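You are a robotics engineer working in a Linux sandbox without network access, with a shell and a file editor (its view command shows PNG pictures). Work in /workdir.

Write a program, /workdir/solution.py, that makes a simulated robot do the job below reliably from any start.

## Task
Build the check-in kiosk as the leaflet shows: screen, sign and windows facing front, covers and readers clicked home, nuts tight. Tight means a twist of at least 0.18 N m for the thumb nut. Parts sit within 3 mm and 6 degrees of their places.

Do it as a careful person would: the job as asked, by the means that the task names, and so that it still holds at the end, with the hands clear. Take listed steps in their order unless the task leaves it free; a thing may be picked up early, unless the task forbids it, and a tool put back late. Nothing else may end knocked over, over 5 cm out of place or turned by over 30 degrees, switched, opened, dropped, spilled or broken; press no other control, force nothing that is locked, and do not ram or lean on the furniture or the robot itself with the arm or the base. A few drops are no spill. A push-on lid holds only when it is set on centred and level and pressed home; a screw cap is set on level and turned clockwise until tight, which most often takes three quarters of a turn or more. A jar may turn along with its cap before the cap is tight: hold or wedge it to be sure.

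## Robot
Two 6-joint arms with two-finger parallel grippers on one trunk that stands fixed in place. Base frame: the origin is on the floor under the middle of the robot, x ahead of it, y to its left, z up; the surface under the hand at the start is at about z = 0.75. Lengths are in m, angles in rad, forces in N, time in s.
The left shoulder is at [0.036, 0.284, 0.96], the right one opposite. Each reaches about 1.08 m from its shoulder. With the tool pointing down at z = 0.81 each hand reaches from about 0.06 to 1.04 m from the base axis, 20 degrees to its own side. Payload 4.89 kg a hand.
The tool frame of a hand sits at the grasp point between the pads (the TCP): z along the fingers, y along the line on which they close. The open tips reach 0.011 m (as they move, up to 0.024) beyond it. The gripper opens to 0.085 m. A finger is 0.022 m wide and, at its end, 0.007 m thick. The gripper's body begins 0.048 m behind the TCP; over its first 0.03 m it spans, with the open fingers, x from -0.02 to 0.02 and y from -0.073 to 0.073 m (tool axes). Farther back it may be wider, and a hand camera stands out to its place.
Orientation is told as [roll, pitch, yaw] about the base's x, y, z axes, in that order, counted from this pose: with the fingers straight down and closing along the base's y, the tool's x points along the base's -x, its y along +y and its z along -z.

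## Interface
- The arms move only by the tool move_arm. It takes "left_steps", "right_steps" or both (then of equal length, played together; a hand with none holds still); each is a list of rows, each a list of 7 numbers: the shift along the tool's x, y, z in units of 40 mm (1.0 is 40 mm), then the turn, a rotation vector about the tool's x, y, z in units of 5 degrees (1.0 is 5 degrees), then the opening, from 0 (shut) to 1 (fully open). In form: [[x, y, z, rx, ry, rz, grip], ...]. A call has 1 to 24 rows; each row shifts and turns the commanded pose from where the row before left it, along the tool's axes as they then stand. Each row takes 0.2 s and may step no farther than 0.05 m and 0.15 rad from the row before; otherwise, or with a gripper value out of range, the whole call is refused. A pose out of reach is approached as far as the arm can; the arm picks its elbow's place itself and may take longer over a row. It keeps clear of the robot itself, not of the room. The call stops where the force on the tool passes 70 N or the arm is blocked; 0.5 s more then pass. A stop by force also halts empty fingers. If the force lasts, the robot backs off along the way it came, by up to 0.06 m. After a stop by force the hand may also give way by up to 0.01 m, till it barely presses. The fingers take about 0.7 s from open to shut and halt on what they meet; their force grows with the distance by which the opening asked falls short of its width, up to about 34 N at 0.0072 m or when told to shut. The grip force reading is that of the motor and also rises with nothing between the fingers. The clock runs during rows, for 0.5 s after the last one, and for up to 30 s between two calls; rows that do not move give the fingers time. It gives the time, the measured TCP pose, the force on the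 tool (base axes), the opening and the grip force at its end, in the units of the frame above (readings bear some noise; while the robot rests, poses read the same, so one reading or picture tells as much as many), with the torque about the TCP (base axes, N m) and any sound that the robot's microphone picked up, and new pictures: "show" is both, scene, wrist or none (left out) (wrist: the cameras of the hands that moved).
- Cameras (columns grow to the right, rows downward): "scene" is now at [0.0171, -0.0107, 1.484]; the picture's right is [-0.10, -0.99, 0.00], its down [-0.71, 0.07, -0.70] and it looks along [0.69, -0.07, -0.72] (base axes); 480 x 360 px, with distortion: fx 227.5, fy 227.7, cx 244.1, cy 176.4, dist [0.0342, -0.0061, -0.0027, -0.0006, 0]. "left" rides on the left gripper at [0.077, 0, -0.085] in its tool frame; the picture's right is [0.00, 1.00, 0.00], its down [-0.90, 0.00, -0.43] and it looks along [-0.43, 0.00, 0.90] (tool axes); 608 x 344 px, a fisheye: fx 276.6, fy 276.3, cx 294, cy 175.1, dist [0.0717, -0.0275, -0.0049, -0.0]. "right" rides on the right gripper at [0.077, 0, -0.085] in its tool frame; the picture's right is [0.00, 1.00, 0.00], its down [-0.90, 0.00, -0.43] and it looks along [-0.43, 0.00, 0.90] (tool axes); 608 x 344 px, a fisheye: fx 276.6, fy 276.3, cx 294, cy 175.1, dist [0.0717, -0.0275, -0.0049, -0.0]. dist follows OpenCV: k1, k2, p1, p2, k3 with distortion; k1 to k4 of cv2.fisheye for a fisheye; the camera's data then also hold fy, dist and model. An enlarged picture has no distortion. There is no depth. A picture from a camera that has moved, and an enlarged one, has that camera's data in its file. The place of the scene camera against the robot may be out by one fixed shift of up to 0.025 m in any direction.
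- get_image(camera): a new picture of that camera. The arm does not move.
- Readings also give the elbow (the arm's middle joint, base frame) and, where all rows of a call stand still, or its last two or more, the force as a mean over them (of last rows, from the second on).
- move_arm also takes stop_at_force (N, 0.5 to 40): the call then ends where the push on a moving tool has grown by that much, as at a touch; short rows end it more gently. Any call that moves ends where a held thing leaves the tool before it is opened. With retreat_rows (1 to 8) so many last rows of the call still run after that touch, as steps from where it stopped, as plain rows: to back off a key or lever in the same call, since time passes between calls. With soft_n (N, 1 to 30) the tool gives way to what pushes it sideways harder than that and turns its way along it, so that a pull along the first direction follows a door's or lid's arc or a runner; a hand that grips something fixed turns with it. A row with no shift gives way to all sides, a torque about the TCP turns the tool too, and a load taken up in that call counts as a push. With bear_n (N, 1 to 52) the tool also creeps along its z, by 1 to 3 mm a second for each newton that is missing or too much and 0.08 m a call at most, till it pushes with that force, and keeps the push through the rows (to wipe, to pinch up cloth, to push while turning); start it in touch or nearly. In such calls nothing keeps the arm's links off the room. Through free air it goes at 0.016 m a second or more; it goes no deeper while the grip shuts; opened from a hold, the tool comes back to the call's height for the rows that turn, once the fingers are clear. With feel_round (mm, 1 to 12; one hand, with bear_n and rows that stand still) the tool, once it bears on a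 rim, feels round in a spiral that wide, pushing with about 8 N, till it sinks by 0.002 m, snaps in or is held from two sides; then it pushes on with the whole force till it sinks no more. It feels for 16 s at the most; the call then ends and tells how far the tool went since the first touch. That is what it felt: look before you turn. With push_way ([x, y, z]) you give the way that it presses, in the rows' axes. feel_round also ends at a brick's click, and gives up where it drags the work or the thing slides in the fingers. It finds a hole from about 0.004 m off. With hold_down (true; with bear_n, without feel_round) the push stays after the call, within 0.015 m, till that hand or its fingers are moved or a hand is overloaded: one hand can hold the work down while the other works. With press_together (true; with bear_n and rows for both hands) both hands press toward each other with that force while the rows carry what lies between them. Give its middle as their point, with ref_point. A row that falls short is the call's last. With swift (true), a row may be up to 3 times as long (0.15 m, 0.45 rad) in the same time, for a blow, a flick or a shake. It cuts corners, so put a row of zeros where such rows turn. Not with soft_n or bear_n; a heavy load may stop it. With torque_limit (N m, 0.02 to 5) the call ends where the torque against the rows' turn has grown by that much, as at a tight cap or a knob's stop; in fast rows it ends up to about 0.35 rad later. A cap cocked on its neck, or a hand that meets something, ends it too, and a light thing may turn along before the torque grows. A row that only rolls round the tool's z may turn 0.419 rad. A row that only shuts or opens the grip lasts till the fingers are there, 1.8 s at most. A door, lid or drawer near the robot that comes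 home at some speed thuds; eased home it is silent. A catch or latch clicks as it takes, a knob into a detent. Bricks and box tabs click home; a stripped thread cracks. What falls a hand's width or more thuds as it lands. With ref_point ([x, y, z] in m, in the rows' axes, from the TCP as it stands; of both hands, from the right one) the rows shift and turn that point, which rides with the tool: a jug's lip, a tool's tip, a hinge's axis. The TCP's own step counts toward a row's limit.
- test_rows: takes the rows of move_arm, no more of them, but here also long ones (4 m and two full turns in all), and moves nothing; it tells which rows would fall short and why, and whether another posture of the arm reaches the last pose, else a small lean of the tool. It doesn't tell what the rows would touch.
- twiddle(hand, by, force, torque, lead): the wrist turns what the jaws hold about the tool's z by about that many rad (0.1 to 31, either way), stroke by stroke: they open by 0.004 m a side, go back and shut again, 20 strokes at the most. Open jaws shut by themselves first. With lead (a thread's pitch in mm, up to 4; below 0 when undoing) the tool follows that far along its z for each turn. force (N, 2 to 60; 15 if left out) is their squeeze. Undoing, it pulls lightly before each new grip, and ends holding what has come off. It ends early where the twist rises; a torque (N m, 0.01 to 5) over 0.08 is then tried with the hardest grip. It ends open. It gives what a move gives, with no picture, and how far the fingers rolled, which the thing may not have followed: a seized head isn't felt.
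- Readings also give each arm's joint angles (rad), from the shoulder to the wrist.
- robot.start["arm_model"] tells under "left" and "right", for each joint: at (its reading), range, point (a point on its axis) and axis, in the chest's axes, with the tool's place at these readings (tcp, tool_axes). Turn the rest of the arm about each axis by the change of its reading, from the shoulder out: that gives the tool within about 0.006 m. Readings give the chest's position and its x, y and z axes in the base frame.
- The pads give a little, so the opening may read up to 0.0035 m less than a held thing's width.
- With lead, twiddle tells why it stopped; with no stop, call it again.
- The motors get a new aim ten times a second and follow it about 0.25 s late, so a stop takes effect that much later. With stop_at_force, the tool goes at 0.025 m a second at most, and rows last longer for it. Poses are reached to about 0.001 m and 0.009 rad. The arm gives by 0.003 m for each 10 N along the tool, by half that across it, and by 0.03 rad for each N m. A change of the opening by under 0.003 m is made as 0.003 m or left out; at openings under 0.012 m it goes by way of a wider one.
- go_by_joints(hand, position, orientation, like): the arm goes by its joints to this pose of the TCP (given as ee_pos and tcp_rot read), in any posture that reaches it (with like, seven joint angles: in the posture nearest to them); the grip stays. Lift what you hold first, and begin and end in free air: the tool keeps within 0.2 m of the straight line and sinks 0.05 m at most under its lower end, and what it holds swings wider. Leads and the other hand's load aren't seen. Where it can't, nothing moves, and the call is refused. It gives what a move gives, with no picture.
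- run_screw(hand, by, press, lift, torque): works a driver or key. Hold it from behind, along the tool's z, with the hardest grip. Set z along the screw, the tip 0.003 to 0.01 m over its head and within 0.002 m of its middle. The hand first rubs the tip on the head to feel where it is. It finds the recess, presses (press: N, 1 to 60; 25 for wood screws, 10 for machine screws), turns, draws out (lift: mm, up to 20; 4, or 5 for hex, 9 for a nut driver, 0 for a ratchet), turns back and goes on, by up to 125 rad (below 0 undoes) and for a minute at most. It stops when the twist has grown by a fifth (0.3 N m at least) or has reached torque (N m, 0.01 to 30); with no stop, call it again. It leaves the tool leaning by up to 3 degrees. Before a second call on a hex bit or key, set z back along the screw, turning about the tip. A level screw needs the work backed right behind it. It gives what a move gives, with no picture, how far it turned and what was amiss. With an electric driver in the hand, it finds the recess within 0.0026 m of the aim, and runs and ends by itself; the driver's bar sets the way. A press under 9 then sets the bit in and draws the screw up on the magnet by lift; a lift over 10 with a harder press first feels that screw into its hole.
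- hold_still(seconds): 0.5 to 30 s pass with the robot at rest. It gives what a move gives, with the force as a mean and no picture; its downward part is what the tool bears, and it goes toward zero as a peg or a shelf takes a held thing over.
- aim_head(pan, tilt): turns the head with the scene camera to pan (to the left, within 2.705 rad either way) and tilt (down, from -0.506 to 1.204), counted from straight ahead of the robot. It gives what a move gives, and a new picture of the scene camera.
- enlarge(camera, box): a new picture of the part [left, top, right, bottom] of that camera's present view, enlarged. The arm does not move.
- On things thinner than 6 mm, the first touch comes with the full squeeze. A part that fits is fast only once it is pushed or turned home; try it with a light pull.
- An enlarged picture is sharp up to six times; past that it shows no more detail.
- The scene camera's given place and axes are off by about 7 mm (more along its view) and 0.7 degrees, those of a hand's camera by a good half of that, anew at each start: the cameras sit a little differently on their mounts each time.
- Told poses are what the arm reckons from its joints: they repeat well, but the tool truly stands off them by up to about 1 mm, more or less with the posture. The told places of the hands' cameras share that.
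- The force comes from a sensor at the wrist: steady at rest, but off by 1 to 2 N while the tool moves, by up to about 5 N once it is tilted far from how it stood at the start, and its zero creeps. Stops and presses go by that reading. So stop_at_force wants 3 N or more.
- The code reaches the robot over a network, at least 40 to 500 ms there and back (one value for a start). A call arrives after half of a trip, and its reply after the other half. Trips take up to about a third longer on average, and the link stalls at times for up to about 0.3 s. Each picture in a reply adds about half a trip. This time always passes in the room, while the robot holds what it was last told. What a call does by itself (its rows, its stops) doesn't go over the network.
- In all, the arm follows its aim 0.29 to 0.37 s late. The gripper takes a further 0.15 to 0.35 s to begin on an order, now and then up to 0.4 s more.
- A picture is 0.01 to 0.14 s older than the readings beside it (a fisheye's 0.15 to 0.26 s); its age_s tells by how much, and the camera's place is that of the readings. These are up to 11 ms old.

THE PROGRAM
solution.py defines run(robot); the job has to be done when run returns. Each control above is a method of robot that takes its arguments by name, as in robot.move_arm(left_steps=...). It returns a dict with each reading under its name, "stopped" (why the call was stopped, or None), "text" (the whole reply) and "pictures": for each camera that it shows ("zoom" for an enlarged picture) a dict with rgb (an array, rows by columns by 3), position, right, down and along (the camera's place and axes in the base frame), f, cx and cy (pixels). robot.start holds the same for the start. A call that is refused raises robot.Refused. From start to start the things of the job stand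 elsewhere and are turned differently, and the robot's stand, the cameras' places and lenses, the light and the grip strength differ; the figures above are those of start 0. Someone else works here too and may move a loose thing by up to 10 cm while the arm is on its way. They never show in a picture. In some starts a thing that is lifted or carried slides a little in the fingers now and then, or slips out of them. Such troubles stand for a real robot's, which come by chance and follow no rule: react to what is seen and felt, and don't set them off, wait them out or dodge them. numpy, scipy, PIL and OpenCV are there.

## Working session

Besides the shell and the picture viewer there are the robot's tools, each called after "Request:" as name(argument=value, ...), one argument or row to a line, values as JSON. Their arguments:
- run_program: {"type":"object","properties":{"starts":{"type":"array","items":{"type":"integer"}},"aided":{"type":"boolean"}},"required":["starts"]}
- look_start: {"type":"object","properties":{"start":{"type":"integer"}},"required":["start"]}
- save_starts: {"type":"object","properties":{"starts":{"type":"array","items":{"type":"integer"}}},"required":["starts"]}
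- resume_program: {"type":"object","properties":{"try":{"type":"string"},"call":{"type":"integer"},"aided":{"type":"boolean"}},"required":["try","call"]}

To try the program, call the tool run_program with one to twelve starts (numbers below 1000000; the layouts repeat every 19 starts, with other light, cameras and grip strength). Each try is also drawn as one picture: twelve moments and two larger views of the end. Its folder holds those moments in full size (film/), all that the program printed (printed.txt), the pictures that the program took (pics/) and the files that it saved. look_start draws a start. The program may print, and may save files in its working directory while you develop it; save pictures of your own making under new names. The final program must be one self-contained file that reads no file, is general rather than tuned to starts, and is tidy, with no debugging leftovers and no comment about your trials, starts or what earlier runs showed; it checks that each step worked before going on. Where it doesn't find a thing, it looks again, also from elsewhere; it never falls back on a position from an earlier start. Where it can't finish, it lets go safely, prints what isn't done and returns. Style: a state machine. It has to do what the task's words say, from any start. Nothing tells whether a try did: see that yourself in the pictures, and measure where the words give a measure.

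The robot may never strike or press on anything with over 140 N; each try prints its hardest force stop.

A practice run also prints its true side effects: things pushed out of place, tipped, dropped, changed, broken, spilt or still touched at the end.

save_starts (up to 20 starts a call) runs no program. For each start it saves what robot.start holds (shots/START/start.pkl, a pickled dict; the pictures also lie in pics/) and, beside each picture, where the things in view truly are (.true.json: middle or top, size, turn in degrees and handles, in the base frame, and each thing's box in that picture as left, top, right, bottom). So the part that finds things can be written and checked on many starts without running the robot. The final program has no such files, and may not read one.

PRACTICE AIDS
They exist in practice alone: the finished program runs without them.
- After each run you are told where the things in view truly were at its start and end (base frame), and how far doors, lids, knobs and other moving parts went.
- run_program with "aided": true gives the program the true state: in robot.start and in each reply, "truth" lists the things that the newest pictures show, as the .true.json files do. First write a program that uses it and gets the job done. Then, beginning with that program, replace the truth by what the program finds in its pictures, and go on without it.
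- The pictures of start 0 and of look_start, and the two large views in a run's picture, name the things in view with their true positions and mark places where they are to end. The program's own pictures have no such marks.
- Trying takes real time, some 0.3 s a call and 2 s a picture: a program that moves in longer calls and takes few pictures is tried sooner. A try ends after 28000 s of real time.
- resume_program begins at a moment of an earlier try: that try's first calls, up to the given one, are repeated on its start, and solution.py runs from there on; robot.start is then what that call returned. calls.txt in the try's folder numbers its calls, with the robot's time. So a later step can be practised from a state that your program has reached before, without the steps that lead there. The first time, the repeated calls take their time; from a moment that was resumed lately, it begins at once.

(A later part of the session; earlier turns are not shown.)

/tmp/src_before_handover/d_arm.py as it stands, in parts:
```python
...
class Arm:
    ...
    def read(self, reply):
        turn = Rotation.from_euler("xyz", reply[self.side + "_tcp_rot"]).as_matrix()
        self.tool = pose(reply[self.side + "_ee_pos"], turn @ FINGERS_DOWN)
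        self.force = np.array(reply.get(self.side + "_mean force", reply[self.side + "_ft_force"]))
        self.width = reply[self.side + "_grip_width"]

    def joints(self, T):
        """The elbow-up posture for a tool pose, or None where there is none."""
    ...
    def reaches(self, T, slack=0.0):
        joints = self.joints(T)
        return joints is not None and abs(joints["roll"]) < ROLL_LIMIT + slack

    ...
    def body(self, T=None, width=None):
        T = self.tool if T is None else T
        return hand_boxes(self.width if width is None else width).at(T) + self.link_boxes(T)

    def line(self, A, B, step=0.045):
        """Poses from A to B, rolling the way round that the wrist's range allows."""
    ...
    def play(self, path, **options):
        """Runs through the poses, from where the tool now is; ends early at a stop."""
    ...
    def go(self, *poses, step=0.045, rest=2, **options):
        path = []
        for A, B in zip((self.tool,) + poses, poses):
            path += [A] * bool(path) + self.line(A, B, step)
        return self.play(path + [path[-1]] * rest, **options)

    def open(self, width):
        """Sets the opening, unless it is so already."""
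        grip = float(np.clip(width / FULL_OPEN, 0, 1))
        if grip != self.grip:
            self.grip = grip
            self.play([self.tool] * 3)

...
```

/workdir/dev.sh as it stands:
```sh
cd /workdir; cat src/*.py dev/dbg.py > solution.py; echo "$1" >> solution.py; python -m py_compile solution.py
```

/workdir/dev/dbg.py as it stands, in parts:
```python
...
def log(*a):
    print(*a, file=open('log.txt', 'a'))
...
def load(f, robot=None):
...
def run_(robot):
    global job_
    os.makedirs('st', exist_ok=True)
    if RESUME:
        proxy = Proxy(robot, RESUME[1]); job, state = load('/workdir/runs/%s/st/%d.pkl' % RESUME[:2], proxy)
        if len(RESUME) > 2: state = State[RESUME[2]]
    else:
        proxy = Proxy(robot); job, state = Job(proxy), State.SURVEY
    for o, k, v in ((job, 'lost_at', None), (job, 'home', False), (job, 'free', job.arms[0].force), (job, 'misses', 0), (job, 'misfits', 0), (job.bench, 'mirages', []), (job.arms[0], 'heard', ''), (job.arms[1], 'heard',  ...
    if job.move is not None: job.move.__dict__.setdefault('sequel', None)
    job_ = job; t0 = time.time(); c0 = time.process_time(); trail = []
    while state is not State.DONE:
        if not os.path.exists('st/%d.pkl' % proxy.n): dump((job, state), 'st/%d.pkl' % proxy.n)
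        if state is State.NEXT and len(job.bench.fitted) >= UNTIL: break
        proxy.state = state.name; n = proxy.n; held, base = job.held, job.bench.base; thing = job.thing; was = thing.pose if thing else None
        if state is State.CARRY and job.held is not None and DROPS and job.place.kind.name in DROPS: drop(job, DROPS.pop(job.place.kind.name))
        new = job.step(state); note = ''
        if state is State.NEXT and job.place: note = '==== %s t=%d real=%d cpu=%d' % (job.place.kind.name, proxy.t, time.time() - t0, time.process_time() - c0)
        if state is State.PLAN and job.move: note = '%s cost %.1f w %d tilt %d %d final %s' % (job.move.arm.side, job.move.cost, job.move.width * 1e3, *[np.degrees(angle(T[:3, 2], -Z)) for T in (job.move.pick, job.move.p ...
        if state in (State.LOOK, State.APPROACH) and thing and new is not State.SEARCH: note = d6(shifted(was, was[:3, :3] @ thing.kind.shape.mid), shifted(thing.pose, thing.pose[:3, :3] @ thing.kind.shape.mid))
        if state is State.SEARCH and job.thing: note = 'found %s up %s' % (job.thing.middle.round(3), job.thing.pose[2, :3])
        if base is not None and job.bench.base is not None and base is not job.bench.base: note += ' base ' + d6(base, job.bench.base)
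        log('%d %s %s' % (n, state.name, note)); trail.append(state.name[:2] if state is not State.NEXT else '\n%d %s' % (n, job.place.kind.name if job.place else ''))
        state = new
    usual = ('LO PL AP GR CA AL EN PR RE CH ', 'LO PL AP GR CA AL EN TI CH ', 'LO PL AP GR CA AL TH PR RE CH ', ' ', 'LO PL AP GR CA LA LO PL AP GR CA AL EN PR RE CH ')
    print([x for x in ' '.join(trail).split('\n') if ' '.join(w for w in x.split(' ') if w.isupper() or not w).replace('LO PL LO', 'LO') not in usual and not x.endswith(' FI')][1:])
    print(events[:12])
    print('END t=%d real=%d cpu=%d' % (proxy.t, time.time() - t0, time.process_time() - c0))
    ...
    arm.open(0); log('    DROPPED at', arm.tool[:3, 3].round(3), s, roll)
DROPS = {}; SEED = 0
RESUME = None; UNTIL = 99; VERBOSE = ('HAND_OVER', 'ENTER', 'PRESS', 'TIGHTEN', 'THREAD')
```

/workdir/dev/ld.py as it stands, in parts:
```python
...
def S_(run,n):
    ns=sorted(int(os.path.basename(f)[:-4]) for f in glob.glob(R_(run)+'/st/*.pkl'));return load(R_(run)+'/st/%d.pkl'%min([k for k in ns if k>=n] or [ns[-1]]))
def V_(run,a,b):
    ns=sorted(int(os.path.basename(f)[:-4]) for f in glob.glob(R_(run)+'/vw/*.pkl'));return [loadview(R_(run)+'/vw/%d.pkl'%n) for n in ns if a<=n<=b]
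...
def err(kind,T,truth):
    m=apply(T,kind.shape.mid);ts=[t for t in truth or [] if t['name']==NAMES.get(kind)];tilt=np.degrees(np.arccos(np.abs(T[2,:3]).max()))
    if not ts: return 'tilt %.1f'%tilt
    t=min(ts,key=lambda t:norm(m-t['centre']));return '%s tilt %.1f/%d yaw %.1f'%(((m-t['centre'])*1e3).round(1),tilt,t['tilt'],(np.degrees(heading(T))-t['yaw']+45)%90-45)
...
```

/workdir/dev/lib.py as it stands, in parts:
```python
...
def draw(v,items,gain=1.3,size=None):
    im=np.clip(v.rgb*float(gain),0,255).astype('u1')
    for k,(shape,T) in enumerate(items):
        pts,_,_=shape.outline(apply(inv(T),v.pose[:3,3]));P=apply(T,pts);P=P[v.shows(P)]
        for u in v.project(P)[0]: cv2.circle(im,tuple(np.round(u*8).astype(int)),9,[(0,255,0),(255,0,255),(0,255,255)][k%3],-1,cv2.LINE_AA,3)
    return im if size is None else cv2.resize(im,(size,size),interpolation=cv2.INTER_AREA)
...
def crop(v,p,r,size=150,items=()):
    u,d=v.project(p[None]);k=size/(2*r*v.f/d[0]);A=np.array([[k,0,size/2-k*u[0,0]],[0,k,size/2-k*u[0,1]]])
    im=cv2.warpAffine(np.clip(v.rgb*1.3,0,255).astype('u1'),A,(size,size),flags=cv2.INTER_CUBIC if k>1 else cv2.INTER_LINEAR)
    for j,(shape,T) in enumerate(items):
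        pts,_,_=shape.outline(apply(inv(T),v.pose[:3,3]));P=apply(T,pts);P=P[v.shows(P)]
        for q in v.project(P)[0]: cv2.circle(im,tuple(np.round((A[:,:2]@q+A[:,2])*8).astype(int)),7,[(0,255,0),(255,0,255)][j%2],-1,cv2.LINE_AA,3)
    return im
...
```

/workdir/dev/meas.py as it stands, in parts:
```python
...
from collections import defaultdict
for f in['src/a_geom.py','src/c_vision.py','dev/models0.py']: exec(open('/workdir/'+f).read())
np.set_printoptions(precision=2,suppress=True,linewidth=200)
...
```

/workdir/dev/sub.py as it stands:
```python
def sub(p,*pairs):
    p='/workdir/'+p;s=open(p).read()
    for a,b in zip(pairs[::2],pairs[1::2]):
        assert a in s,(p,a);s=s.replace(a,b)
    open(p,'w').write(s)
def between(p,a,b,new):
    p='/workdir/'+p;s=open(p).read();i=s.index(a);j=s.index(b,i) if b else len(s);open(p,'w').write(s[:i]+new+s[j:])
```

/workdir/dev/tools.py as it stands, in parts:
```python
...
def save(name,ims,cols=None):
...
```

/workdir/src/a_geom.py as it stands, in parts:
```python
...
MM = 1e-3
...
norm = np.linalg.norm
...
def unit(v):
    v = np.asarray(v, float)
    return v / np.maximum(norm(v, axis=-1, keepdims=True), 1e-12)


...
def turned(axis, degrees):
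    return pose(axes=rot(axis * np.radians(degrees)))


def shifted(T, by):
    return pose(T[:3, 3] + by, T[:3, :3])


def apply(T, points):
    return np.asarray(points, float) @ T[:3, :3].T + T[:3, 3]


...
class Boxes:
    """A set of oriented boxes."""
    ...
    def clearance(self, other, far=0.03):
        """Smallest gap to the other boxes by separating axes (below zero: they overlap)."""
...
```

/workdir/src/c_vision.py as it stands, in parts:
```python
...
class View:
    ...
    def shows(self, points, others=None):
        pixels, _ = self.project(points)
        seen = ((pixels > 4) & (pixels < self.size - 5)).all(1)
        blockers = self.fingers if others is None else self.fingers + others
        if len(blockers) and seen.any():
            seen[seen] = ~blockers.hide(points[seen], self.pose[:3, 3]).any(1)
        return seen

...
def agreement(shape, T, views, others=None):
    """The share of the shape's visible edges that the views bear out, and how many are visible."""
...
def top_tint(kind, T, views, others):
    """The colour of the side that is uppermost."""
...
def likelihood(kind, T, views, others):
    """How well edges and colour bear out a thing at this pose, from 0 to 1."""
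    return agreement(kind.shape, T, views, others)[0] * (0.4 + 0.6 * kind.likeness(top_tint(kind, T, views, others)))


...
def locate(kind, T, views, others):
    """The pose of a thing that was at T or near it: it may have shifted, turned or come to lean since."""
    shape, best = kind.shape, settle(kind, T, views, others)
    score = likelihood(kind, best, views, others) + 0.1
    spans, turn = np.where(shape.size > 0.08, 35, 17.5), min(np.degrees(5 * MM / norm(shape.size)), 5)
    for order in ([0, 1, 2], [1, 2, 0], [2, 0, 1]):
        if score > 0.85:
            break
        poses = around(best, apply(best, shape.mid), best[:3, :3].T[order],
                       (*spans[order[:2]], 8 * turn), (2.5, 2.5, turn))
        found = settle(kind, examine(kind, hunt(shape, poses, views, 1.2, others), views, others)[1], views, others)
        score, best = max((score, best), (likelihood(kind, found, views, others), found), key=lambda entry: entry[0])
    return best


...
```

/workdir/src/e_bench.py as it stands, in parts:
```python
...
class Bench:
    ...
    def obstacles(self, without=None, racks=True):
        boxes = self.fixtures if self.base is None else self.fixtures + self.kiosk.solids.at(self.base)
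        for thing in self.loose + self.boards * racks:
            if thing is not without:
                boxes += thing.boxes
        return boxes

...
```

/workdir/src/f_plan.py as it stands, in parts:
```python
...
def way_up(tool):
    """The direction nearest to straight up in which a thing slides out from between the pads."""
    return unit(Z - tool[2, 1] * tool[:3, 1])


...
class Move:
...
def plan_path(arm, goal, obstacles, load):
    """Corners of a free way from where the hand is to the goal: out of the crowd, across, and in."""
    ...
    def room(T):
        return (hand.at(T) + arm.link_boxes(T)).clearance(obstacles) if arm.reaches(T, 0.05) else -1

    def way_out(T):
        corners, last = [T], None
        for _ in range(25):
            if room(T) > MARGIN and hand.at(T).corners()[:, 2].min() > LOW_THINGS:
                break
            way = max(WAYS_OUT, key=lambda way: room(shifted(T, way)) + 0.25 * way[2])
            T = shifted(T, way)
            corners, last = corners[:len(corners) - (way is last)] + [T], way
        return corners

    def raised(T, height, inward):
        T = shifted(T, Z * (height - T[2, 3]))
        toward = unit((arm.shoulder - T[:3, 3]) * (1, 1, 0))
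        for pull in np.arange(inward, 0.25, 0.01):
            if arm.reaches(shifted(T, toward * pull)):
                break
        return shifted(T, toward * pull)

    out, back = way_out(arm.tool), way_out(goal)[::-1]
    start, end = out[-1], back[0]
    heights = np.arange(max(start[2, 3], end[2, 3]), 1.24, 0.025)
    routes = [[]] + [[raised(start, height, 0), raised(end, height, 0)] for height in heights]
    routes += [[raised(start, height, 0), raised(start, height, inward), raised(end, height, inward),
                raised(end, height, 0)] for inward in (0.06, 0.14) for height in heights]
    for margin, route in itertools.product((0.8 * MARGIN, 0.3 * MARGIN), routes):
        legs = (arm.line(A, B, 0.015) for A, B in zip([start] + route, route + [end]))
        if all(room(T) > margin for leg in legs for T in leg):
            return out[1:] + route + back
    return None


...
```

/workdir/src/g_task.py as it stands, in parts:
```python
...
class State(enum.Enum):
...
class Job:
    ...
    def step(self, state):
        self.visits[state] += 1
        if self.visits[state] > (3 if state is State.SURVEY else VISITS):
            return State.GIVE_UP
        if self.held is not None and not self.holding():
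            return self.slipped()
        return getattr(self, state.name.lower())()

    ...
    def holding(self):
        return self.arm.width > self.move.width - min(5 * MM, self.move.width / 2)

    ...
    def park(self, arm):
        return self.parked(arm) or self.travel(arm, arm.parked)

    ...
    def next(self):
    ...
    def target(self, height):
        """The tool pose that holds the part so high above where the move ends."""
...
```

```bash
cd /workdir; cat > /tmp/e7.py <<'EOF'
exec(open('/workdir/dev/sub.py').read())
sub('dev/dbg.py',
"        new = job.step(state); note = ''\n","""        if state is State.CARRY and job.held is not None and job.holding() and job.place not in dropped and CHANCE:
            dropped.append(job.place); rng = np.random.default_rng([SEED, len(job.bench.fitted), int(abs(job.bench.base[1, 3]) * 1e2)])
            if rng.random() < CHANCE.get(job.place.kind.name, CHANCE['']): casual(job, rng)
        new = job.step(state); note = ''
""","DROPS = {};","""def casual(job, rng):
    arm = job.arm; job.park(arm.other); up = way_up(job.move.pick); u = rng.random()
    if u < .6: arm.go(shifted(job.move.pick, up * max(job.move.start.rise * (u < .3), rng.uniform(0.005, 0.12))) if u < .45 else shifted(arm.tool, up * .01), step=.01)
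    else:
        corners = plan_path(arm, job.target(job.move.end.rise), job.obstacles(arm), job.load(arm)) or [arm.tool]
        path = [T for A, B in zip([arm.tool] + corners, corners) for T in arm.line(A, B, .02)]
        arm.play(path[:int(len(path) * rng.uniform(.3, 1)) + 1])
    arm.open(job.move.width + 0.02); arm.open(0); log('    DROPPED at', arm.tool[:3, 3].round(3)); events.append('drop ' + job.place.kind.name[:6])
dropped = []; CHANCE = {}
DROPS = {};""",
"print(events[:12])","print(events[:24])",
"    print([x for","    usual += tuple(u.replace('LO PL AP GR CA ', 'LO PL AP GR CA ' + r, 1) for u in usual for r in ('LO PL AP GR CA ', 'SE LO PL AP GR CA '))\n    print([x for")
EOF
python /tmp/e7.py; ./dev.sh "CHANCE={'':0.45,'tablet':0};SEED=1"
```

```text
(no output)
```

Request:
run_program(
  starts=[10,12,13,14,16,17],
  aided=true,
)

```text
start 10: the program ran to its end; ended at 909 s after 400 calls; force stops 0; side effects: none; picture: runs/026_start10/film.png
truly, at the start (base frame, m): kiosk base middle [0.595, -0.075, 0.772], turned -104.0 degrees; ballast block middle [0.427, -0.509, 0.774], turned 156.0 degrees; ballast block middle [0.405, -0.227, 0.765], turned -160.0 degrees; power pack middle [0.602, -0.502, 0.774], turned 59.0 degrees; frame post middle [0.615, 0.308, 0.845], turned -90.0 degrees; frame post middle [0.615, 0.116, 0.845], turned -90.0 degrees; tablet sill middle [0.5, 0.212, 0.767], turned -90.0 degrees; check-in tablet middle [0.68, 0.212, 0.811], turned -90.0 degrees; frame rail middle [0.553, 0.212, 0.769], turned -90.0 degrees; header sign middle [0.615, 0.212, 0.782], turned -90.0 degrees; label roll middle [0.527, -0.522, 0.773], turned 22.0 degrees; stylus holder middle [0.834, -0.41, 0.77],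 turned -161.0 degrees; stylus middle [0.667, -0.337, 0.806], turned -90.0 degrees; ballast cover middle [0.435, 0.212, 0.777], turned -90.0 degrees; thumb nut middle [0.443, -0.372, 0.766], turned -90.0 degrees; thumb nut middle [0.461, -0.444, 0.766], turned -145.0 degrees
truly, at the end (base frame, m): kiosk base middle [0.595, -0.075, 0.772], turned -104.0 degrees; ballast block middle [0.645, -0.159, 0.779], turned -103.0 degrees; ballast block middle [0.678, -0.023, 0.779], turned -104.0 degrees; power pack middle [0.661, -0.091, 0.779], turned 77.0 degrees; frame post middle [0.615, 0.308, 0.845], turned -90.0 degrees; frame post middle [0.577, 0.19, 0.775], turned -3.0 degrees; tablet sill middle [0.5, 0.212, 0.767], turned -90.0 degrees; check-in tablet middle [0.68, 0.212, 0.811], turned -90.0 degrees; frame rail middle [0.55, 0.212, 0.769], turned -92.0 degrees; header sign middle [0.619, 0.212, 0.782], turned -90.0 degrees; label roll middle [0.527, -0.522, 0.773], turned 22.0 degrees; stylus holder middle [0.834, -0.41, 0.77], turned -161.0 degrees; stylus middle [0.667, -0.337, 0.806], turned -90.0 degrees; ballast cover middle [0.661, -0.091, 0.782], turned -104.0 degrees; thumb nut middle [0.443, -0.372, 0.766], turned -90.0 degrees; thumb nut middle [0.461, -0.444, 0.766], turned -145.0 degrees
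Not done: post, post, sill, tablet, rail, thumb nut, thumb nut, sign, stylus holder, label roll, orange reader, blue reader, printer cover, stylus
[]
['drop power ', 'drop ballas', 'drop post', '269 MOVED header sign [0.619, 0.212, 0.782] from [0.615, 0.212, 0.782]']
END t=909 real=740 cpu=239

start 12: the program ran to its end; ended at 859 s after 387 calls; force stops 0; side effects: none; picture: runs/026_start12/film.png
truly, at the start (base frame, m): kiosk base middle [0.756, 0.057, 0.772], turned 78.0 degrees; ballast block middle [0.518, -0.237, 0.764], turned -112.0 degrees; ballast block middle [0.651, -0.373, 0.774], turned 178.0 degrees; power pack middle [0.526, -0.155, 0.764], turned 101.0 degrees; frame post middle [0.765, 0.458, 0.845], turned -90.0 degrees; frame post middle [0.765, 0.266, 0.845], turned -90.0 degrees; tablet sill middle [0.628, 0.54, 0.758], turned -8.0 degrees; check-in tablet middle [0.83, 0.362, 0.811], turned -90.0 degrees; frame rail middle [0.703, 0.362, 0.769], turned -90.0 degrees; header sign middle [0.765, 0.362, 0.782], turned -90.0 degrees; label roll middle [0.586, -0.441, 0.764], turned -28.0 degrees; stylus holder middle [0.831, -0.373, 0.779], turned 15.0 degrees; stylus middle [0.817, -0.187, 0.806], turned -90.0 degrees; ballast cover middle [0.585, 0.362, 0.777], turned -90.0 degrees; thumb nut middle [0.593, -0.222, 0.766], turned -90.0 degrees; thumb nut middle [0.593, -0.302, 0.766], turned -90.0 degrees
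truly, at the end (base frame, m): kiosk base middle [0.756, 0.057, 0.772], turned 78.0 degrees; ballast block middle [0.52, -0.24, 0.764], turned -109.0 degrees; ballast block middle [0.651, -0.373, 0.774], turned 178.0 degrees; power pack middle [0.689, 0.072, 0.779], turned 78.0 degrees; frame post middle [0.765, 0.458, 0.845], turned -90.0 degrees; frame post middle [0.765, 0.266, 0.845], turned -90.0 degrees; tablet sill middle [0.628, 0.54, 0.758], turned -8.0 degrees; check-in tablet middle [0.83, 0.362, 0.811], turned -90.0 degrees; frame rail middle [0.703, 0.362, 0.769], turned -90.0 degrees; header sign middle [0.765, 0.362, 0.782], turned -90.0 degrees; label roll middle [0.586, -0.441, 0.764], turned -28.0 degrees; stylus holder middle [0.831, -0.373, 0.779], turned 15.0 degrees; stylus middle [0.817, -0.187, 0.806], turned -90.0 degrees; ballast cover middle [0.585, 0.362, 0.777], turned -90.0 degrees; thumb nut middle [0.593, -0.222, 0.766], turned -90.0 degrees; thumb nut middle [0.593, -0.302, 0.766], turned -90.0 degrees
Not done: ballast block, ballast block, ballast cover, post, post, sill, tablet, rail, thumb nut, thumb nut, sign, stylus holder, label roll, orange reader, blue reader, printer cover, stylus
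[]
['drop power ']
END t=858 real=560 cpu=103

start 13: the program ran to its end; ended at 2743 s after 1056 calls; force stops 0; side effects: none; picture: runs/026_start13/film.png
truly, at the start (base frame, m): kiosk base middle [0.69, -0.041, 0.772], turned -91.0 degrees; ballast block middle [0.522, -0.481, 0.774], turned -170.0 degrees; ballast block middle [0.532, -0.098, 0.765], turned 104.0 degrees; power pack middle [0.606, -0.361, 0.774], turned 0.0 degrees; frame post middle [0.716, 0.337, 0.845], turned -89.0 degrees; frame post middle [0.72, 0.145, 0.845], turned -89.0 degrees; tablet sill middle [0.603, 0.239, 0.767], turned -89.0 degrees; check-in tablet middle [0.783, 0.242, 0.811], turned -89.0 degrees; frame rail middle [0.656, 0.24, 0.769], turned -89.0 degrees; header sign middle [0.718, 0.241, 0.782], turned -89.0 degrees; label roll middle [0.599, -0.29, 0.773], turned -97.0 degrees; stylus holder middle [0.819, -0.208, 0.77], turned 173.0 degrees; stylus middle [0.767, -0.287, 0.806], turned -90.0 degrees; ballast cover middle [0.521, 0.234, 0.777], turned 99.0 degrees; thumb nut middle [0.543, -0.322, 0.766], turned -90.0 degrees; thumb nut middle [0.543, -0.402, 0.766], turned -90.0 degrees
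truly, at the end (base frame, m): kiosk base middle [0.69, -0.041, 0.772], turned -91.0 degrees; ballast block middle [0.757, -0.112, 0.779], turned -91.0 degrees; ballast block middle [0.76, 0.027, 0.779], turned 89.0 degrees; power pack middle [0.758, -0.043, 0.779], turned 89.0 degrees; frame post middle [0.688, -0.133, 0.85], turned 88.0 degrees; frame post middle [0.692, 0.05, 0.85], turned -92.0 degrees; tablet sill middle [0.69, -0.042, 0.8], turned -91.0 degrees; check-in tablet middle [0.69, -0.041, 0.86], turned -91.0 degrees; frame rail middle [0.691, -0.041, 0.924], turned -91.0 degrees; header sign middle [0.691, -0.041, 0.949], turned -91.0 degrees; label roll middle [0.626, 0.054, 0.783], turned -70.0 degrees; stylus holder middle [0.622, -0.14, 0.784], turned 89.0 degrees; stylus middle [0.623, -0.14, 0.815], turned -112.0 degrees; ballast cover middle [0.758, -0.043, 0.782], turned 89.0 degrees; thumb nut middle [0.692, 0.05, 0.933], turned -141.0 degrees; thumb nut middle [0.688, -0.133, 0.933], turned -105.0 degrees
['146 ballast block LO PL AP GR CA LO PL AP GR CA CA SE LO PL AP LO SE LO PL AP GR CA LA LO PL LO PL AP GR CA AL EN PR RE CH ', '276 ballast block LO PL AP GR CA SE LO PL AP GR CA LO PL AP GR CA AL EN PR RE CH ', '472 sill LO PL AP GR CA SE LO PL AP GR CA LA LO PL AP GR CA AL TH PR RE CH ', '790 label roll LO PL AP GR CA LO SE LO PL AP GR CA AL EN PR RE CH ', '861 orange reader LO PL AP GR CA LO SE LO PL AP GR CA LA LO PL AP GR CA AL EN PR RE CH ']
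['drop power ', 'drop ballas', '264 OFF ballast block [-0.  -0.1  0.1] tilt 0/180', 'drop ballas', 'drop ballas', 'drop post', 'drop sill', 'drop stylus', 'drop label ', '849 OFF label roll [0.  0.5 0.6] tilt 0/180', '852 OFF label roll [0.2 0.4 1.3] tilt 0/180', 'drop stylus']
END t=2742 real=1665 cpu=300

start 14: the program ran to its end; ended at 860 s after 453 calls; force stops 0; side effects: none; picture: runs/026_start14/film.png
truly, at the start (base frame, m): kiosk base middle [0.601, -0.122, 0.772], turned 100.0 degrees; ballast block middle [0.541, -0.633, 0.765], turned 94.0 degrees; ballast block middle [0.43, -0.378, 0.769], turned -128.0 degrees; power pack middle [0.671, -0.312, 0.769], turned -32.0 degrees; frame post middle [0.665, 0.258, 0.845], turned -90.0 degrees; frame post middle [0.665, 0.066, 0.845], turned -90.0 degrees; tablet sill middle [0.425, 0.163, 0.758], turned -93.0 degrees; check-in tablet middle [0.73, 0.162, 0.811], turned -90.0 degrees; frame rail middle [0.603, 0.162, 0.769], turned -90.0 degrees; header sign middle [0.665, 0.162, 0.782], turned -90.0 degrees; label roll middle [0.554, -0.396, 0.773], turned -168.0 degrees; stylus holder middle [0.748, -0.3, 0.77], turned 125.0 degrees; stylus middle [0.717, -0.387, 0.806], turned -90.0 degrees; ballast cover middle [0.485, 0.162, 0.777], turned -90.0 degrees; thumb nut middle [0.493, -0.422, 0.766], turned -90.0 degrees; thumb nut middle [0.476, -0.479, 0.766], turned -23.0 degrees
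truly, at the end (base frame, m): kiosk base middle [0.601, -0.122, 0.772], turned 100.0 degrees; ballast block middle [0.545, -0.202, 0.779], turned -80.0 degrees; ballast block middle [0.173, -0.113, 0.06], turned -23.0 degrees; power pack middle [0.534, -0.133, 0.779], turned 100.0 degrees; frame post middle [0.665, 0.258, 0.845], turned -90.0 degrees; frame post middle [0.665, 0.066, 0.845], turned -90.0 degrees; tablet sill middle [0.425, 0.163, 0.758], turned -93.0 degrees; check-in tablet middle [0.73, 0.162, 0.811], turned -90.0 degrees; frame rail middle [0.603, 0.162, 0.769], turned -90.0 degrees; header sign middle [0.665, 0.162, 0.782], turned -90.0 degrees; label roll middle [0.554, -0.396, 0.773], turned -168.0 degrees; stylus holder middle [0.748, -0.3, 0.77], turned 125.0 degrees; stylus middle [0.717, -0.387, 0.806], turned -90.0 degrees; ballast cover middle [0.485, 0.162, 0.777], turned -90.0 degrees; thumb nut middle [0.493, -0.422, 0.766], turned -90.0 degrees; thumb nut middle [0.476, -0.479, 0.766], turned -23.0 degrees
Not done: ballast block, ballast cover, post, post, sill, tablet, rail, thumb nut, thumb nut, sign, stylus holder, label roll, orange reader, blue reader, printer cover, stylus
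[]
['drop power ', '135 OFF power pack [1.5 1.2 1.7] tilt 178/0', 'drop ballas', '180 OFF ballast block [0.1 0.7 2.6] tilt 0/1', 'drop ballas']
END t=859 real=679 cpu=160

start 16: the program ran to its end; ended at 1882 s after 714 calls; force stops 0; side effects: none; picture: runs/026_start16/film.png
truly, at the start (base frame, m): kiosk base middle [0.745, -0.047, 0.772], turned -84.0 degrees; ballast block middle [0.723, -0.521, 0.764], turned -173.0 degrees; ballast block middle [0.572, -0.511, 0.769], turned 47.0 degrees; power pack middle [0.602, -0.253, 0.774], turned 70.0 degrees; frame post middle [0.765, 0.358, 0.845], turned -90.0 degrees; frame post middle [0.765, 0.166, 0.845], turned -90.0 degrees; tablet sill middle [0.654, 0.326, 0.767], turned -90.0 degrees; check-in tablet middle [0.83, 0.262, 0.811], turned -90.0 degrees; frame rail middle [0.703, 0.262, 0.769], turned -90.0 degrees; header sign middle [0.765, 0.262, 0.782], turned -90.0 degrees; label roll middle [0.654, -0.452, 0.773], turned 168.0 degrees; stylus holder middle [0.997, -0.439, 0.77], turned 138.0 degrees; stylus middle [0.817, -0.287, 0.806], turned -90.0 degrees; ballast cover middle [0.592, 0.228, 0.777], turned -91.0 degrees; thumb nut middle [0.604, -0.339, 0.766], turned 28.0 degrees; thumb nut middle [0.593, -0.402, 0.766], turned -90.0 degrees
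truly, at the end (base frame, m): kiosk base middle [0.745, -0.047, 0.772], turned -84.0 degrees; power pack middle [0.812, -0.038, 0.779], turned 96.0 degrees; frame post middle [0.755, -0.138, 0.85], turned 96.0 degrees; frame post middle [0.734, 0.045, 0.85], turned -84.0 degrees; tablet sill middle [0.745, -0.046, 0.8], turned 96.0 degrees; check-in tablet middle [0.745, -0.046, 0.86], turned -83.0 degrees; frame rail middle [0.745, -0.046, 0.924], turned -83.0 degrees; header sign middle [0.745, -0.046, 0.949], turned -83.0 degrees; label roll middle [0.654, -0.452, 0.773], turned 168.0 degrees; stylus holder middle [0.741, -0.198, 0.761], turned -5.0 degrees; stylus middle [0.817, -0.287, 0.806], turned -90.0 degrees; ballast cover middle [0.812, -0.039, 0.782], turned -84.0 degrees; thumb nut middle [0.734, 0.045, 0.933], turned 25.0 degrees; thumb nut middle [0.755, -0.138, 0.933], turned 106.0 degrees; printer cover middle [0.739, -0.362, 0.779], turned -90.0 degrees; card reader middle [0.739, -0.28, 0.784], turned -90.0 degrees
Not done: stylus holder, label roll, orange reader, blue reader, printer cover, stylus
['395 sill LO PL AP GR CA SE LO PL AP GR CA LA LO PL AP GR CA AL TH PR RE CH ']
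['drop power ', 'drop ballas', 'drop ballas', 'drop ballas', 'drop post', 'drop sill', 'drop stylus']
END t=1882 real=1367 cpu=307

start 17: the program ran to its end; ended at 145 s after 101 calls; force stops 0; side effects: none; picture: runs/026_start17/film.png
truly, at the start (base frame, m): kiosk base middle [0.754, 0.002, 0.772], turned -88.0 degrees; ballast block middle [0.56, -0.03, 0.765], turned -171.0 degrees; ballast block middle [0.603, -0.084, 0.765], turned 0.0 degrees; power pack middle [0.528, -0.228, 0.769], turned 59.0 degrees; frame post middle [0.769, 0.397, 0.845], turned -90.0 degrees; frame post middle [0.768, 0.206, 0.845], turned -90.0 degrees; tablet sill middle [0.653, 0.302, 0.767], turned -90.0 degrees; check-in tablet middle [0.833, 0.301, 0.811], turned -90.0 degrees; frame rail middle [0.706, 0.302, 0.769], turned -90.0 degrees; header sign middle [0.768, 0.301, 0.782], turned -90.0 degrees; label roll middle [0.628, -0.498, 0.764], turned 97.0 degrees; stylus holder middle [0.781, -0.23, 0.779], turned -57.0 degrees; stylus middle [0.817, -0.237, 0.806], turned -90.0 degrees; ballast cover middle [0.588, 0.303, 0.777], turned -90.0 degrees; thumb nut middle [0.593, -0.272, 0.766], turned -90.0 degrees; thumb nut middle [0.593, -0.352, 0.766], turned -90.0 degrees
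truly, at the end (base frame, m): kiosk base middle [0.754, 0.002, 0.772], turned -88.0 degrees; ballast block middle [0.56, -0.03, 0.765], turned -171.0 degrees; ballast block middle [0.603, -0.084, 0.765], turned 0.0 degrees; power pack middle [0.528, -0.228, 0.769], turned 59.0 degrees; frame post middle [0.769, 0.397, 0.845], turned -90.0 degrees; frame post middle [0.768, 0.206, 0.845], turned -90.0 degrees; tablet sill middle [0.653, 0.302, 0.767], turned -90.0 degrees; check-in tablet middle [0.833, 0.301, 0.811], turned -90.0 degrees; frame rail middle [0.706, 0.302, 0.769], turned -90.0 degrees; header sign middle [0.768, 0.301, 0.782], turned -90.0 degrees; label roll middle [0.628, -0.498, 0.764], turned 97.0 degrees; stylus holder middle [0.781, -0.23, 0.779], turned -57.0 degrees; stylus middle [0.817, -0.237, 0.806], turned -90.0 degrees; ballast cover middle [0.588, 0.303, 0.777], turned -90.0 degrees; thumb nut middle [0.593, -0.272, 0.766], turned -90.0 degrees; printer cover middle [0.739, -0.312, 0.779], turned -90.0 degrees
Not done: power pack, ballast block, ballast block, ballast cover, post, post, sill, tablet, rail, thumb nut, thumb nut, sign, stylus holder, label roll, orange reader, blue reader, printer cover, stylus
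[]
[]
END t=145 real=298 cpu=94
```

```bash
cd /workdir; cut -c1-160 runs/026_start17/log.txt; echo; cut -c1-160 runs/026_start12/log.txt | tail -n +24 | head -50; echo; tail -12 runs/026_start10/log.txt | cut -c1-160;  echo; tail -14 runs/026_start16/log.txt | cut -c1-160; echo; tail -16 runs/026_start14/log.txt | cut -c1-160
```

```text
0 SURVEY 
68 CALIBRATE 
101 NEXT ==== power pack t=145 real=262 cpu=70
101 LOOK 
101 SEARCH 
101 SEARCH 
101 SEARCH 
101 SEARCH 
101 SEARCH 
101 GIVE_UP 
101 FINISH 

141 RELEASE 
    in_place True [ 0.1  0.3 -0.1] [ 0.  -0.   0.1]
143 CHECK  base [-0.1 -0.   0. ] [-0.   0.1 -0.1]
146 NEXT ==== ballast block t=295 real=330 cpu=80
146 LOOK [-0.1  0.2 -0.5] [ 0.9 -0.8  1.4]
151 PLAN right cost 0.5 w 28 tilt 0 0 final True
151 APPROACH [ 0.3  0.2 -0.4] [-0.   0.  -1.3]
154 GRASP 
161 LOOK [-0.7 -0.1  0.5] [ 0.  -0.   1.3]
166 PLAN right cost 0.5 w 28 tilt 0 0 final True
166 APPROACH [ 0.1 -0.1 -0.1] [-0.   0.  -0.7]
169 GRASP 
176 LOOK [-0.4 -1.1 -0. ] [ 0.  -0.   0.5]
181 PLAN right cost 0.5 w 28 tilt 0 0 final True
181 APPROACH [ 0.1 -0.2  0. ] [-0.   0.  -0.6]
184 GRASP 
191 LOOK [-0.2 -0.   0.4] [ 0. -0.  1.]
196 PLAN right cost 0.5 w 28 tilt 0 0 final True
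196 APPROACH [ 0.1 -0.  -0.2] [-0.  -0.  -0.6]
199 GRASP 
206 LOOK [ 0.5 -0.   0.1] [0.  0.  0.9]
211 PLAN right cost 0.5 w 28 tilt 0 0 final True
211 APPROACH [ 0.  -0.2 -0.2] [-0.  -0.  -0.8]
214 GRASP 
221 LOOK [0.6 0.6 0. ] [0.  0.  1.1]
226 PLAN right cost 0.5 w 28 tilt 0 0 final True
226 APPROACH [ 0.3  0.1 -0.2] [-0.   0.  -0.8]
229 GRASP 
236 LOOK [-0.6  0.5  0.2] [ 0.  -0.   1.2]
241 PLAN right cost 0.5 w 28 tilt 0 0 final True
241 APPROACH [ 0.2 -0.1 -0.1] [-0.   0.  -0.5]
    #249 move stop_at_force=4 h=nan F=[-0.6  0.4 -2.1] M=[-0.09 -0.04  0.01] w=29.9 14 (right hand): TOUCH's line, as far along as the tool got 
244 GRASP 
251 LOOK [ 0.1  1.  -0.1] [ 0.  -0.   0.7]
256 PLAN right cost 0.5 w 28 tilt 0 0 final True
256 APPROACH [ 0.3 -0.3 -0.3] [-0.   0.  -0.6]
259 GRASP 
266 LOOK [-0.3  0.2  0.5] [ 0.  -0.   0.9]
271 PLAN right cost 0.5 w 28 tilt 0 0 final True
271 APPROACH [ 0.1  0.2 -0.3] [-0.  -0.  -0.9]
274 GRASP 
281 LOOK [ 0.2 -0.5 -0.6] [ 0.  -0.   0.5]
286 PLAN right cost 0.5 w 28 tilt 0 0 final True
286 APPROACH [-0.2 -0.2  0.1] [-0.   0.  -0.2]
289 GRASP 
296 LOOK [-0.1 -0.2  0.8] [0.  0.  0.7]
301 PLAN right cost 0.5 w 28 tilt 0 0 final True
301 APPROACH [ 0.2 -0.1 -0.3] [-0.   0.  -0.9]
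    #309 move stop_at_force=4 h=nan F=[-1.1  0.1 -1.6] M=[-0.05 -0.11  0.01] w=29.9 14 (right hand): TOUCH's line, as far along as the tool got 
304 GRASP 

266 LOOK 
271 SEARCH found [0.584 0.189 0.777] up [-0.003  0.997 -0.076]
283 LOOK 
287 SEARCH found [0.372 0.168 0.773] up [-0.207 -0.975  0.078]
320 LOOK 
325 SEARCH found [0.372 0.265 0.772] up [-0.209  0.974 -0.082]
390 LOOK [ -5.2  36.1 -32.8] [-4.5 -9.1  0.6]
395 PLAN 
395 LOOK [-1.6  5.5 -0.8] [179.    0.1 -18.8]
399 PLAN 
399 GIVE_UP 
399 FINISH 

662 NEXT ==== stylus holder t=1698 real=1179 cpu=182
662 LOOK [-0.5  1.  -0.3] [ 0.   0.5 -1.4]
668 PLAN right cost 0.8 w 22 tilt 7 7 final True
668 APPROACH [ 0.1 -0.1  0.1] [-0.  -0.   0.3]
671 GRASP 
    DROPPED at [ 0.711 -0.195  0.95 ]
675 CARRY 
679 SEARCH found [ 0.742 -0.197  0.761] up [0.01  1.    0.017]
696 LOOK [-0.4 -0.5  0.3] [-0.5  1.  -0.3]
705 PLAN 
705 LOOK [-0.4 -0.1 -0.5] [-0.  -0.   0.2]
713 PLAN 
713 GIVE_UP 
713 FINISH 

268 PLAN left cost 1.1 w 28 tilt 26 0 final True
268 APPROACH [0.2 0.4 0.1] [-0.5 -0.8  0.5]
271 GRASP 
    #277 move  h=nan F=[ 1.2  1.1 -1.3] M=[-0.12  0.16 -0.12] w=48.3  thud
    DROPPED at [ 0.401 -0.355  0.841]
275 CARRY 
278 SEARCH found [ 0.346 -0.216  0.785] up [-0.731  0.682 -0.006]
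288 LOOK 
292 SEARCH found [ 0.347 -0.097  0.783] up [-0.74   0.671 -0.038]
312 LOOK 
316 SEARCH 
382 SEARCH found [0.425 0.171 0.787] up [-0.029  0.982 -0.186]
447 LOOK 
452 SEARCH found [0.425 0.171 0.787] up [-0.029  0.982 -0.186]
452 GIVE_UP 
452 FINISH 
```

```bash
cd /workdir; cat > /tmp/t.py <<'EOF'
exec(open('/workdir/dev/ld.py').read())
job,st=S_('026_start17',101);st=job.next();b=job.bench;o=b.obstacles()
for a in job.arms:
    print(a.side,a.tool[:3,3],a.reaches(a.tool,.05),a.joints(a.tool) and (a.joints(a.tool)['roll'],a.joints(a.tool)['stretch']),a.body().clearance(o),a.body().clearance(a.other.body()),plan_path(a,a.parked,o,Boxes()) is not None)
    print([ (i,round(a.body().clearance(o[[i]]),3),o.mid[i],o.half[i]) for i in range(len(o)) if a.body().clearance(o[[i]])<.025])
print(b.fixtures.mid,b.fixtures.half,[np.degrees(np.arctan2(A[1,0],A[0,0])) for A in b.fixtures.axes])
ims=[]
for v in V_('026_start10',284,287):
    job,st=S_('026_start10',283);k=job.thing.kind;o=job.bench.obstacles(job.thing);vs=V_('026_start10',284,287);T=locate(k,job.thing.pose,vs,o)
    print(likelihood(k,T,vs,o),agreement(k.shape,T,vs,o),top_tint(k,T,vs,o),err(k,T,v.truth))
    ims.append(draw(v,[(k.shape,T)],1.3,400))
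job,st=S_('026_start16',705)
ims+=[draw(v,[(job.thing.kind.shape,job.thing.pose)],1.3,400) for v in V_('026_start16',697,705)]
save('a',ims,3)
EOF
OMP_NUM_THREADS=1 python /tmp/t.py; sed -n '/^154 GRASP/,/^161/p' runs/026_start12/log.txt; grep -A28 "^#15[6-9]" runs/026_start12/texts.txt | grep -E "right_grip_width|^#"
```

```text
right [0.728 0.039 1.07 ] False (np.float64(3.061653400858899), np.float64(0.8099681261405479)) 0.03 0.03 False
[]
left [0.359 0.559 1.12 ] True (np.float64(0.8516903688502659), np.float64(0.4485209404482633)) 0.03 0.03 True
[]
[[ 0.9    0.     0.55 ]
 [ 1.008 -0.04   0.886]] [[0.7   1.    0.2  ]
 [0.24  0.012 0.161]] [np.float64(0.0), np.float64(-98.9999993398314)]
0.4186283571691092 (np.float64(0.42161381802155096), 543) [ 0.022 -0.058 -0.056] [ 6.8 -2.3  2.7] tilt 6.0/90 yaw -0.5
0.4186283571691092 (np.float64(0.42161381802155096), 543) [ 0.022 -0.058 -0.056] [ 6.8 -2.3  2.7] tilt 6.0/90 yaw -0.5
154 GRASP 
161 LOOK [-0.7 -0.1  0.5] [ 0.  -0.   1.3]
#156 move_arm {'right_steps': 11, 'stop_at_force': 6}
right_grip_width: 0.0403
#157 move_arm {'right_steps': 3}
right_grip_width: 0.0299
#158 move_arm {'right_steps': 8, 'stop_at_force': 12}
right_grip_width: 0.0299
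#159 move_arm {'right_steps': 14, 'stop_at_force': 4}
right_grip_width: 0.0299
#160 move_arm {'right_steps': 3}
```

View /workdir/v/a.png

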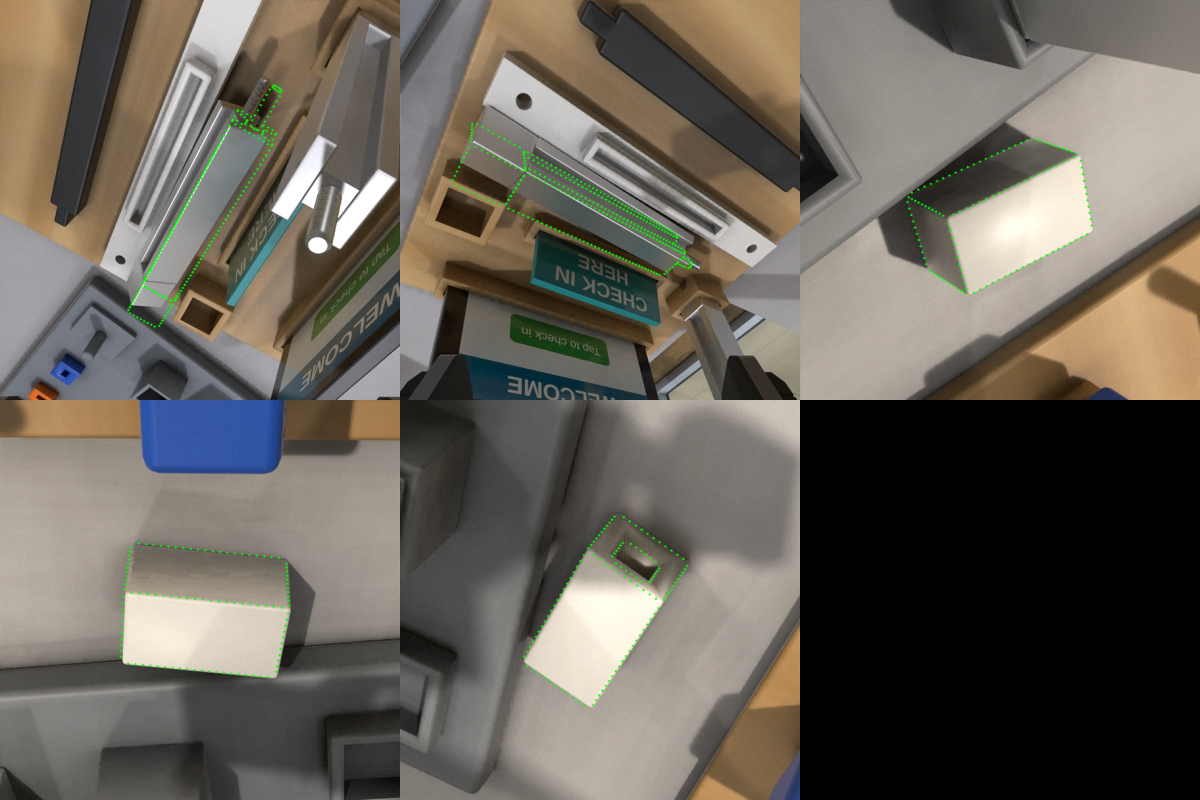

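```bash
cd /workdir; cat > /tmp/e8.py <<'EOF'
exec(open('/workdir/dev/sub.py').read())
# wider roll in locate
sub('src/c_vision.py','''    spans, turn = np.where(shape.size > 0.08, 35, 17.5), min(np.degrees(5 * MM / norm(shape.size)), 5)
    for order in ([0, 1, 2], [1, 2, 0], [2, 0, 1]):
        if score > 0.85:
            break
''','''    spans = np.where(shape.size > 0.08, 35, 17.5)
    for order in ([0, 1, 2], [1, 2, 0], [2, 0, 1]):
        if score > 0.85:
            break
        turn = min(np.degrees(5 * MM / norm(shape.size[order[:2]])), 5.5)
''')
# out of reach at the start of a path; lean toward the goal on the way out
sub('src/f_plan.py','''    def way_out(T):
        corners, last = [T], None
''','''    def way_out(T, toward):
        corners, last = [T], None
''','''room(shifted(T, way)) + 0.25 * way[2])''','''room(shifted(T, way)) + way @ (0.25 * Z + 0.1 * toward))''',
'''    out, back = way_out(arm.tool), way_out(goal)[::-1]
''','''    inward = unit((arm.shoulder - arm.tool[:3, 3]) * (1, 1, 0))
    eased = (shifted(arm.tool, inward * pull) @ turned(Z, roll) for pull in (0, 0.01, 0.03) for roll in (0, 8, -8))
    first = next((T for T in eased if arm.reaches(T, 0.05)), arm.tool)
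    ahead = unit((goal[:3, 3] - first[:3, 3]) * (1, 1, 0)) * bool(len(load))
    out, back = way_out(first, ahead), way_out(goal, -ahead)[::-1]
''',"            return out[1:] + route + back","            return out[np.allclose(first, arm.tool):] + route + back",
'''    def raised(T, height, inward):''','''    def raised(T, height, least):''','np.arange(inward, 0.25, 0.01)','np.arange(least, 0.25, 0.01)',
'''    routes += [[raised(start, height, 0), raised(start, height, inward), raised(end, height, inward),
                raised(end, height, 0)] for inward in (0.06, 0.14) for height in heights]''',
'''    routes += [[raised(start, height, 0), raised(start, height, pull), raised(end, height, pull),
                raised(end, height, 0)] for pull in (0.06, 0.14) for height in heights]''')
EOF
python /tmp/e8.py; cat > /tmp/t.py <<'EOF'
exec(open('/workdir/dev/ld.py').read())
job,st=S_('026_start17',101);st=job.next();b=job.bench;o=b.obstacles()
print([len(plan_path(a,a.parked,o,Boxes()) or []) for a in job.arms])
run='026_start10';job,st=S_(run,283);k=job.thing.kind;o=job.bench.obstacles(job.thing);vs=V_(run,284,287);T=locate(k,job.thing.pose,vs,o)
print(likelihood(k,T,vs,o),err(k,T,vs[0].truth),T[2,:3])
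sw=V_(run,272,283);old=V_(run,0,68)
for name,views in (('look',vs),('sweep',sw),('both',vs+sw)):
    U=locate(k,job.thing.pose,views,o);print(name,likelihood(k,U,views,o),err(k,U,vs[0].truth),U[2,:3],'old',likelihood(k,U,old,o))
ims=[crop(v,apply(U,k.shape.mid),.11,400,[(k.shape,U)]) for v in vs+[v for v in sw if v.shows(apply(U,k.shape.mid[None]))[0]]]
save('a',ims[:6],3)
EOF
OMP_NUM_THREADS=1 python /tmp/t.py
```

```text
[2, 1]
0.7433779456465938 [-0.3  0.5  2.4] tilt 33.3/90 yaw -0.0 [0.548 0.836 0.012]
look 0.7433779456465938 [-0.3  0.5  2.4] tilt 33.3/90 yaw -0.0 [0.548 0.836 0.012] old 0.15980084698866595
sweep 0.5241748274792501 [ 3.9  0.6 -7. ] tilt 0.0/90 yaw -0.2 [-0.  1. -0.] old 0.1378543267359929
both 0.402340378466957 [ 6.6 -0.4  2.1] tilt 0.0/90 yaw 1.5 [ 0.  1. -0.] old 0.11066163028097481
```

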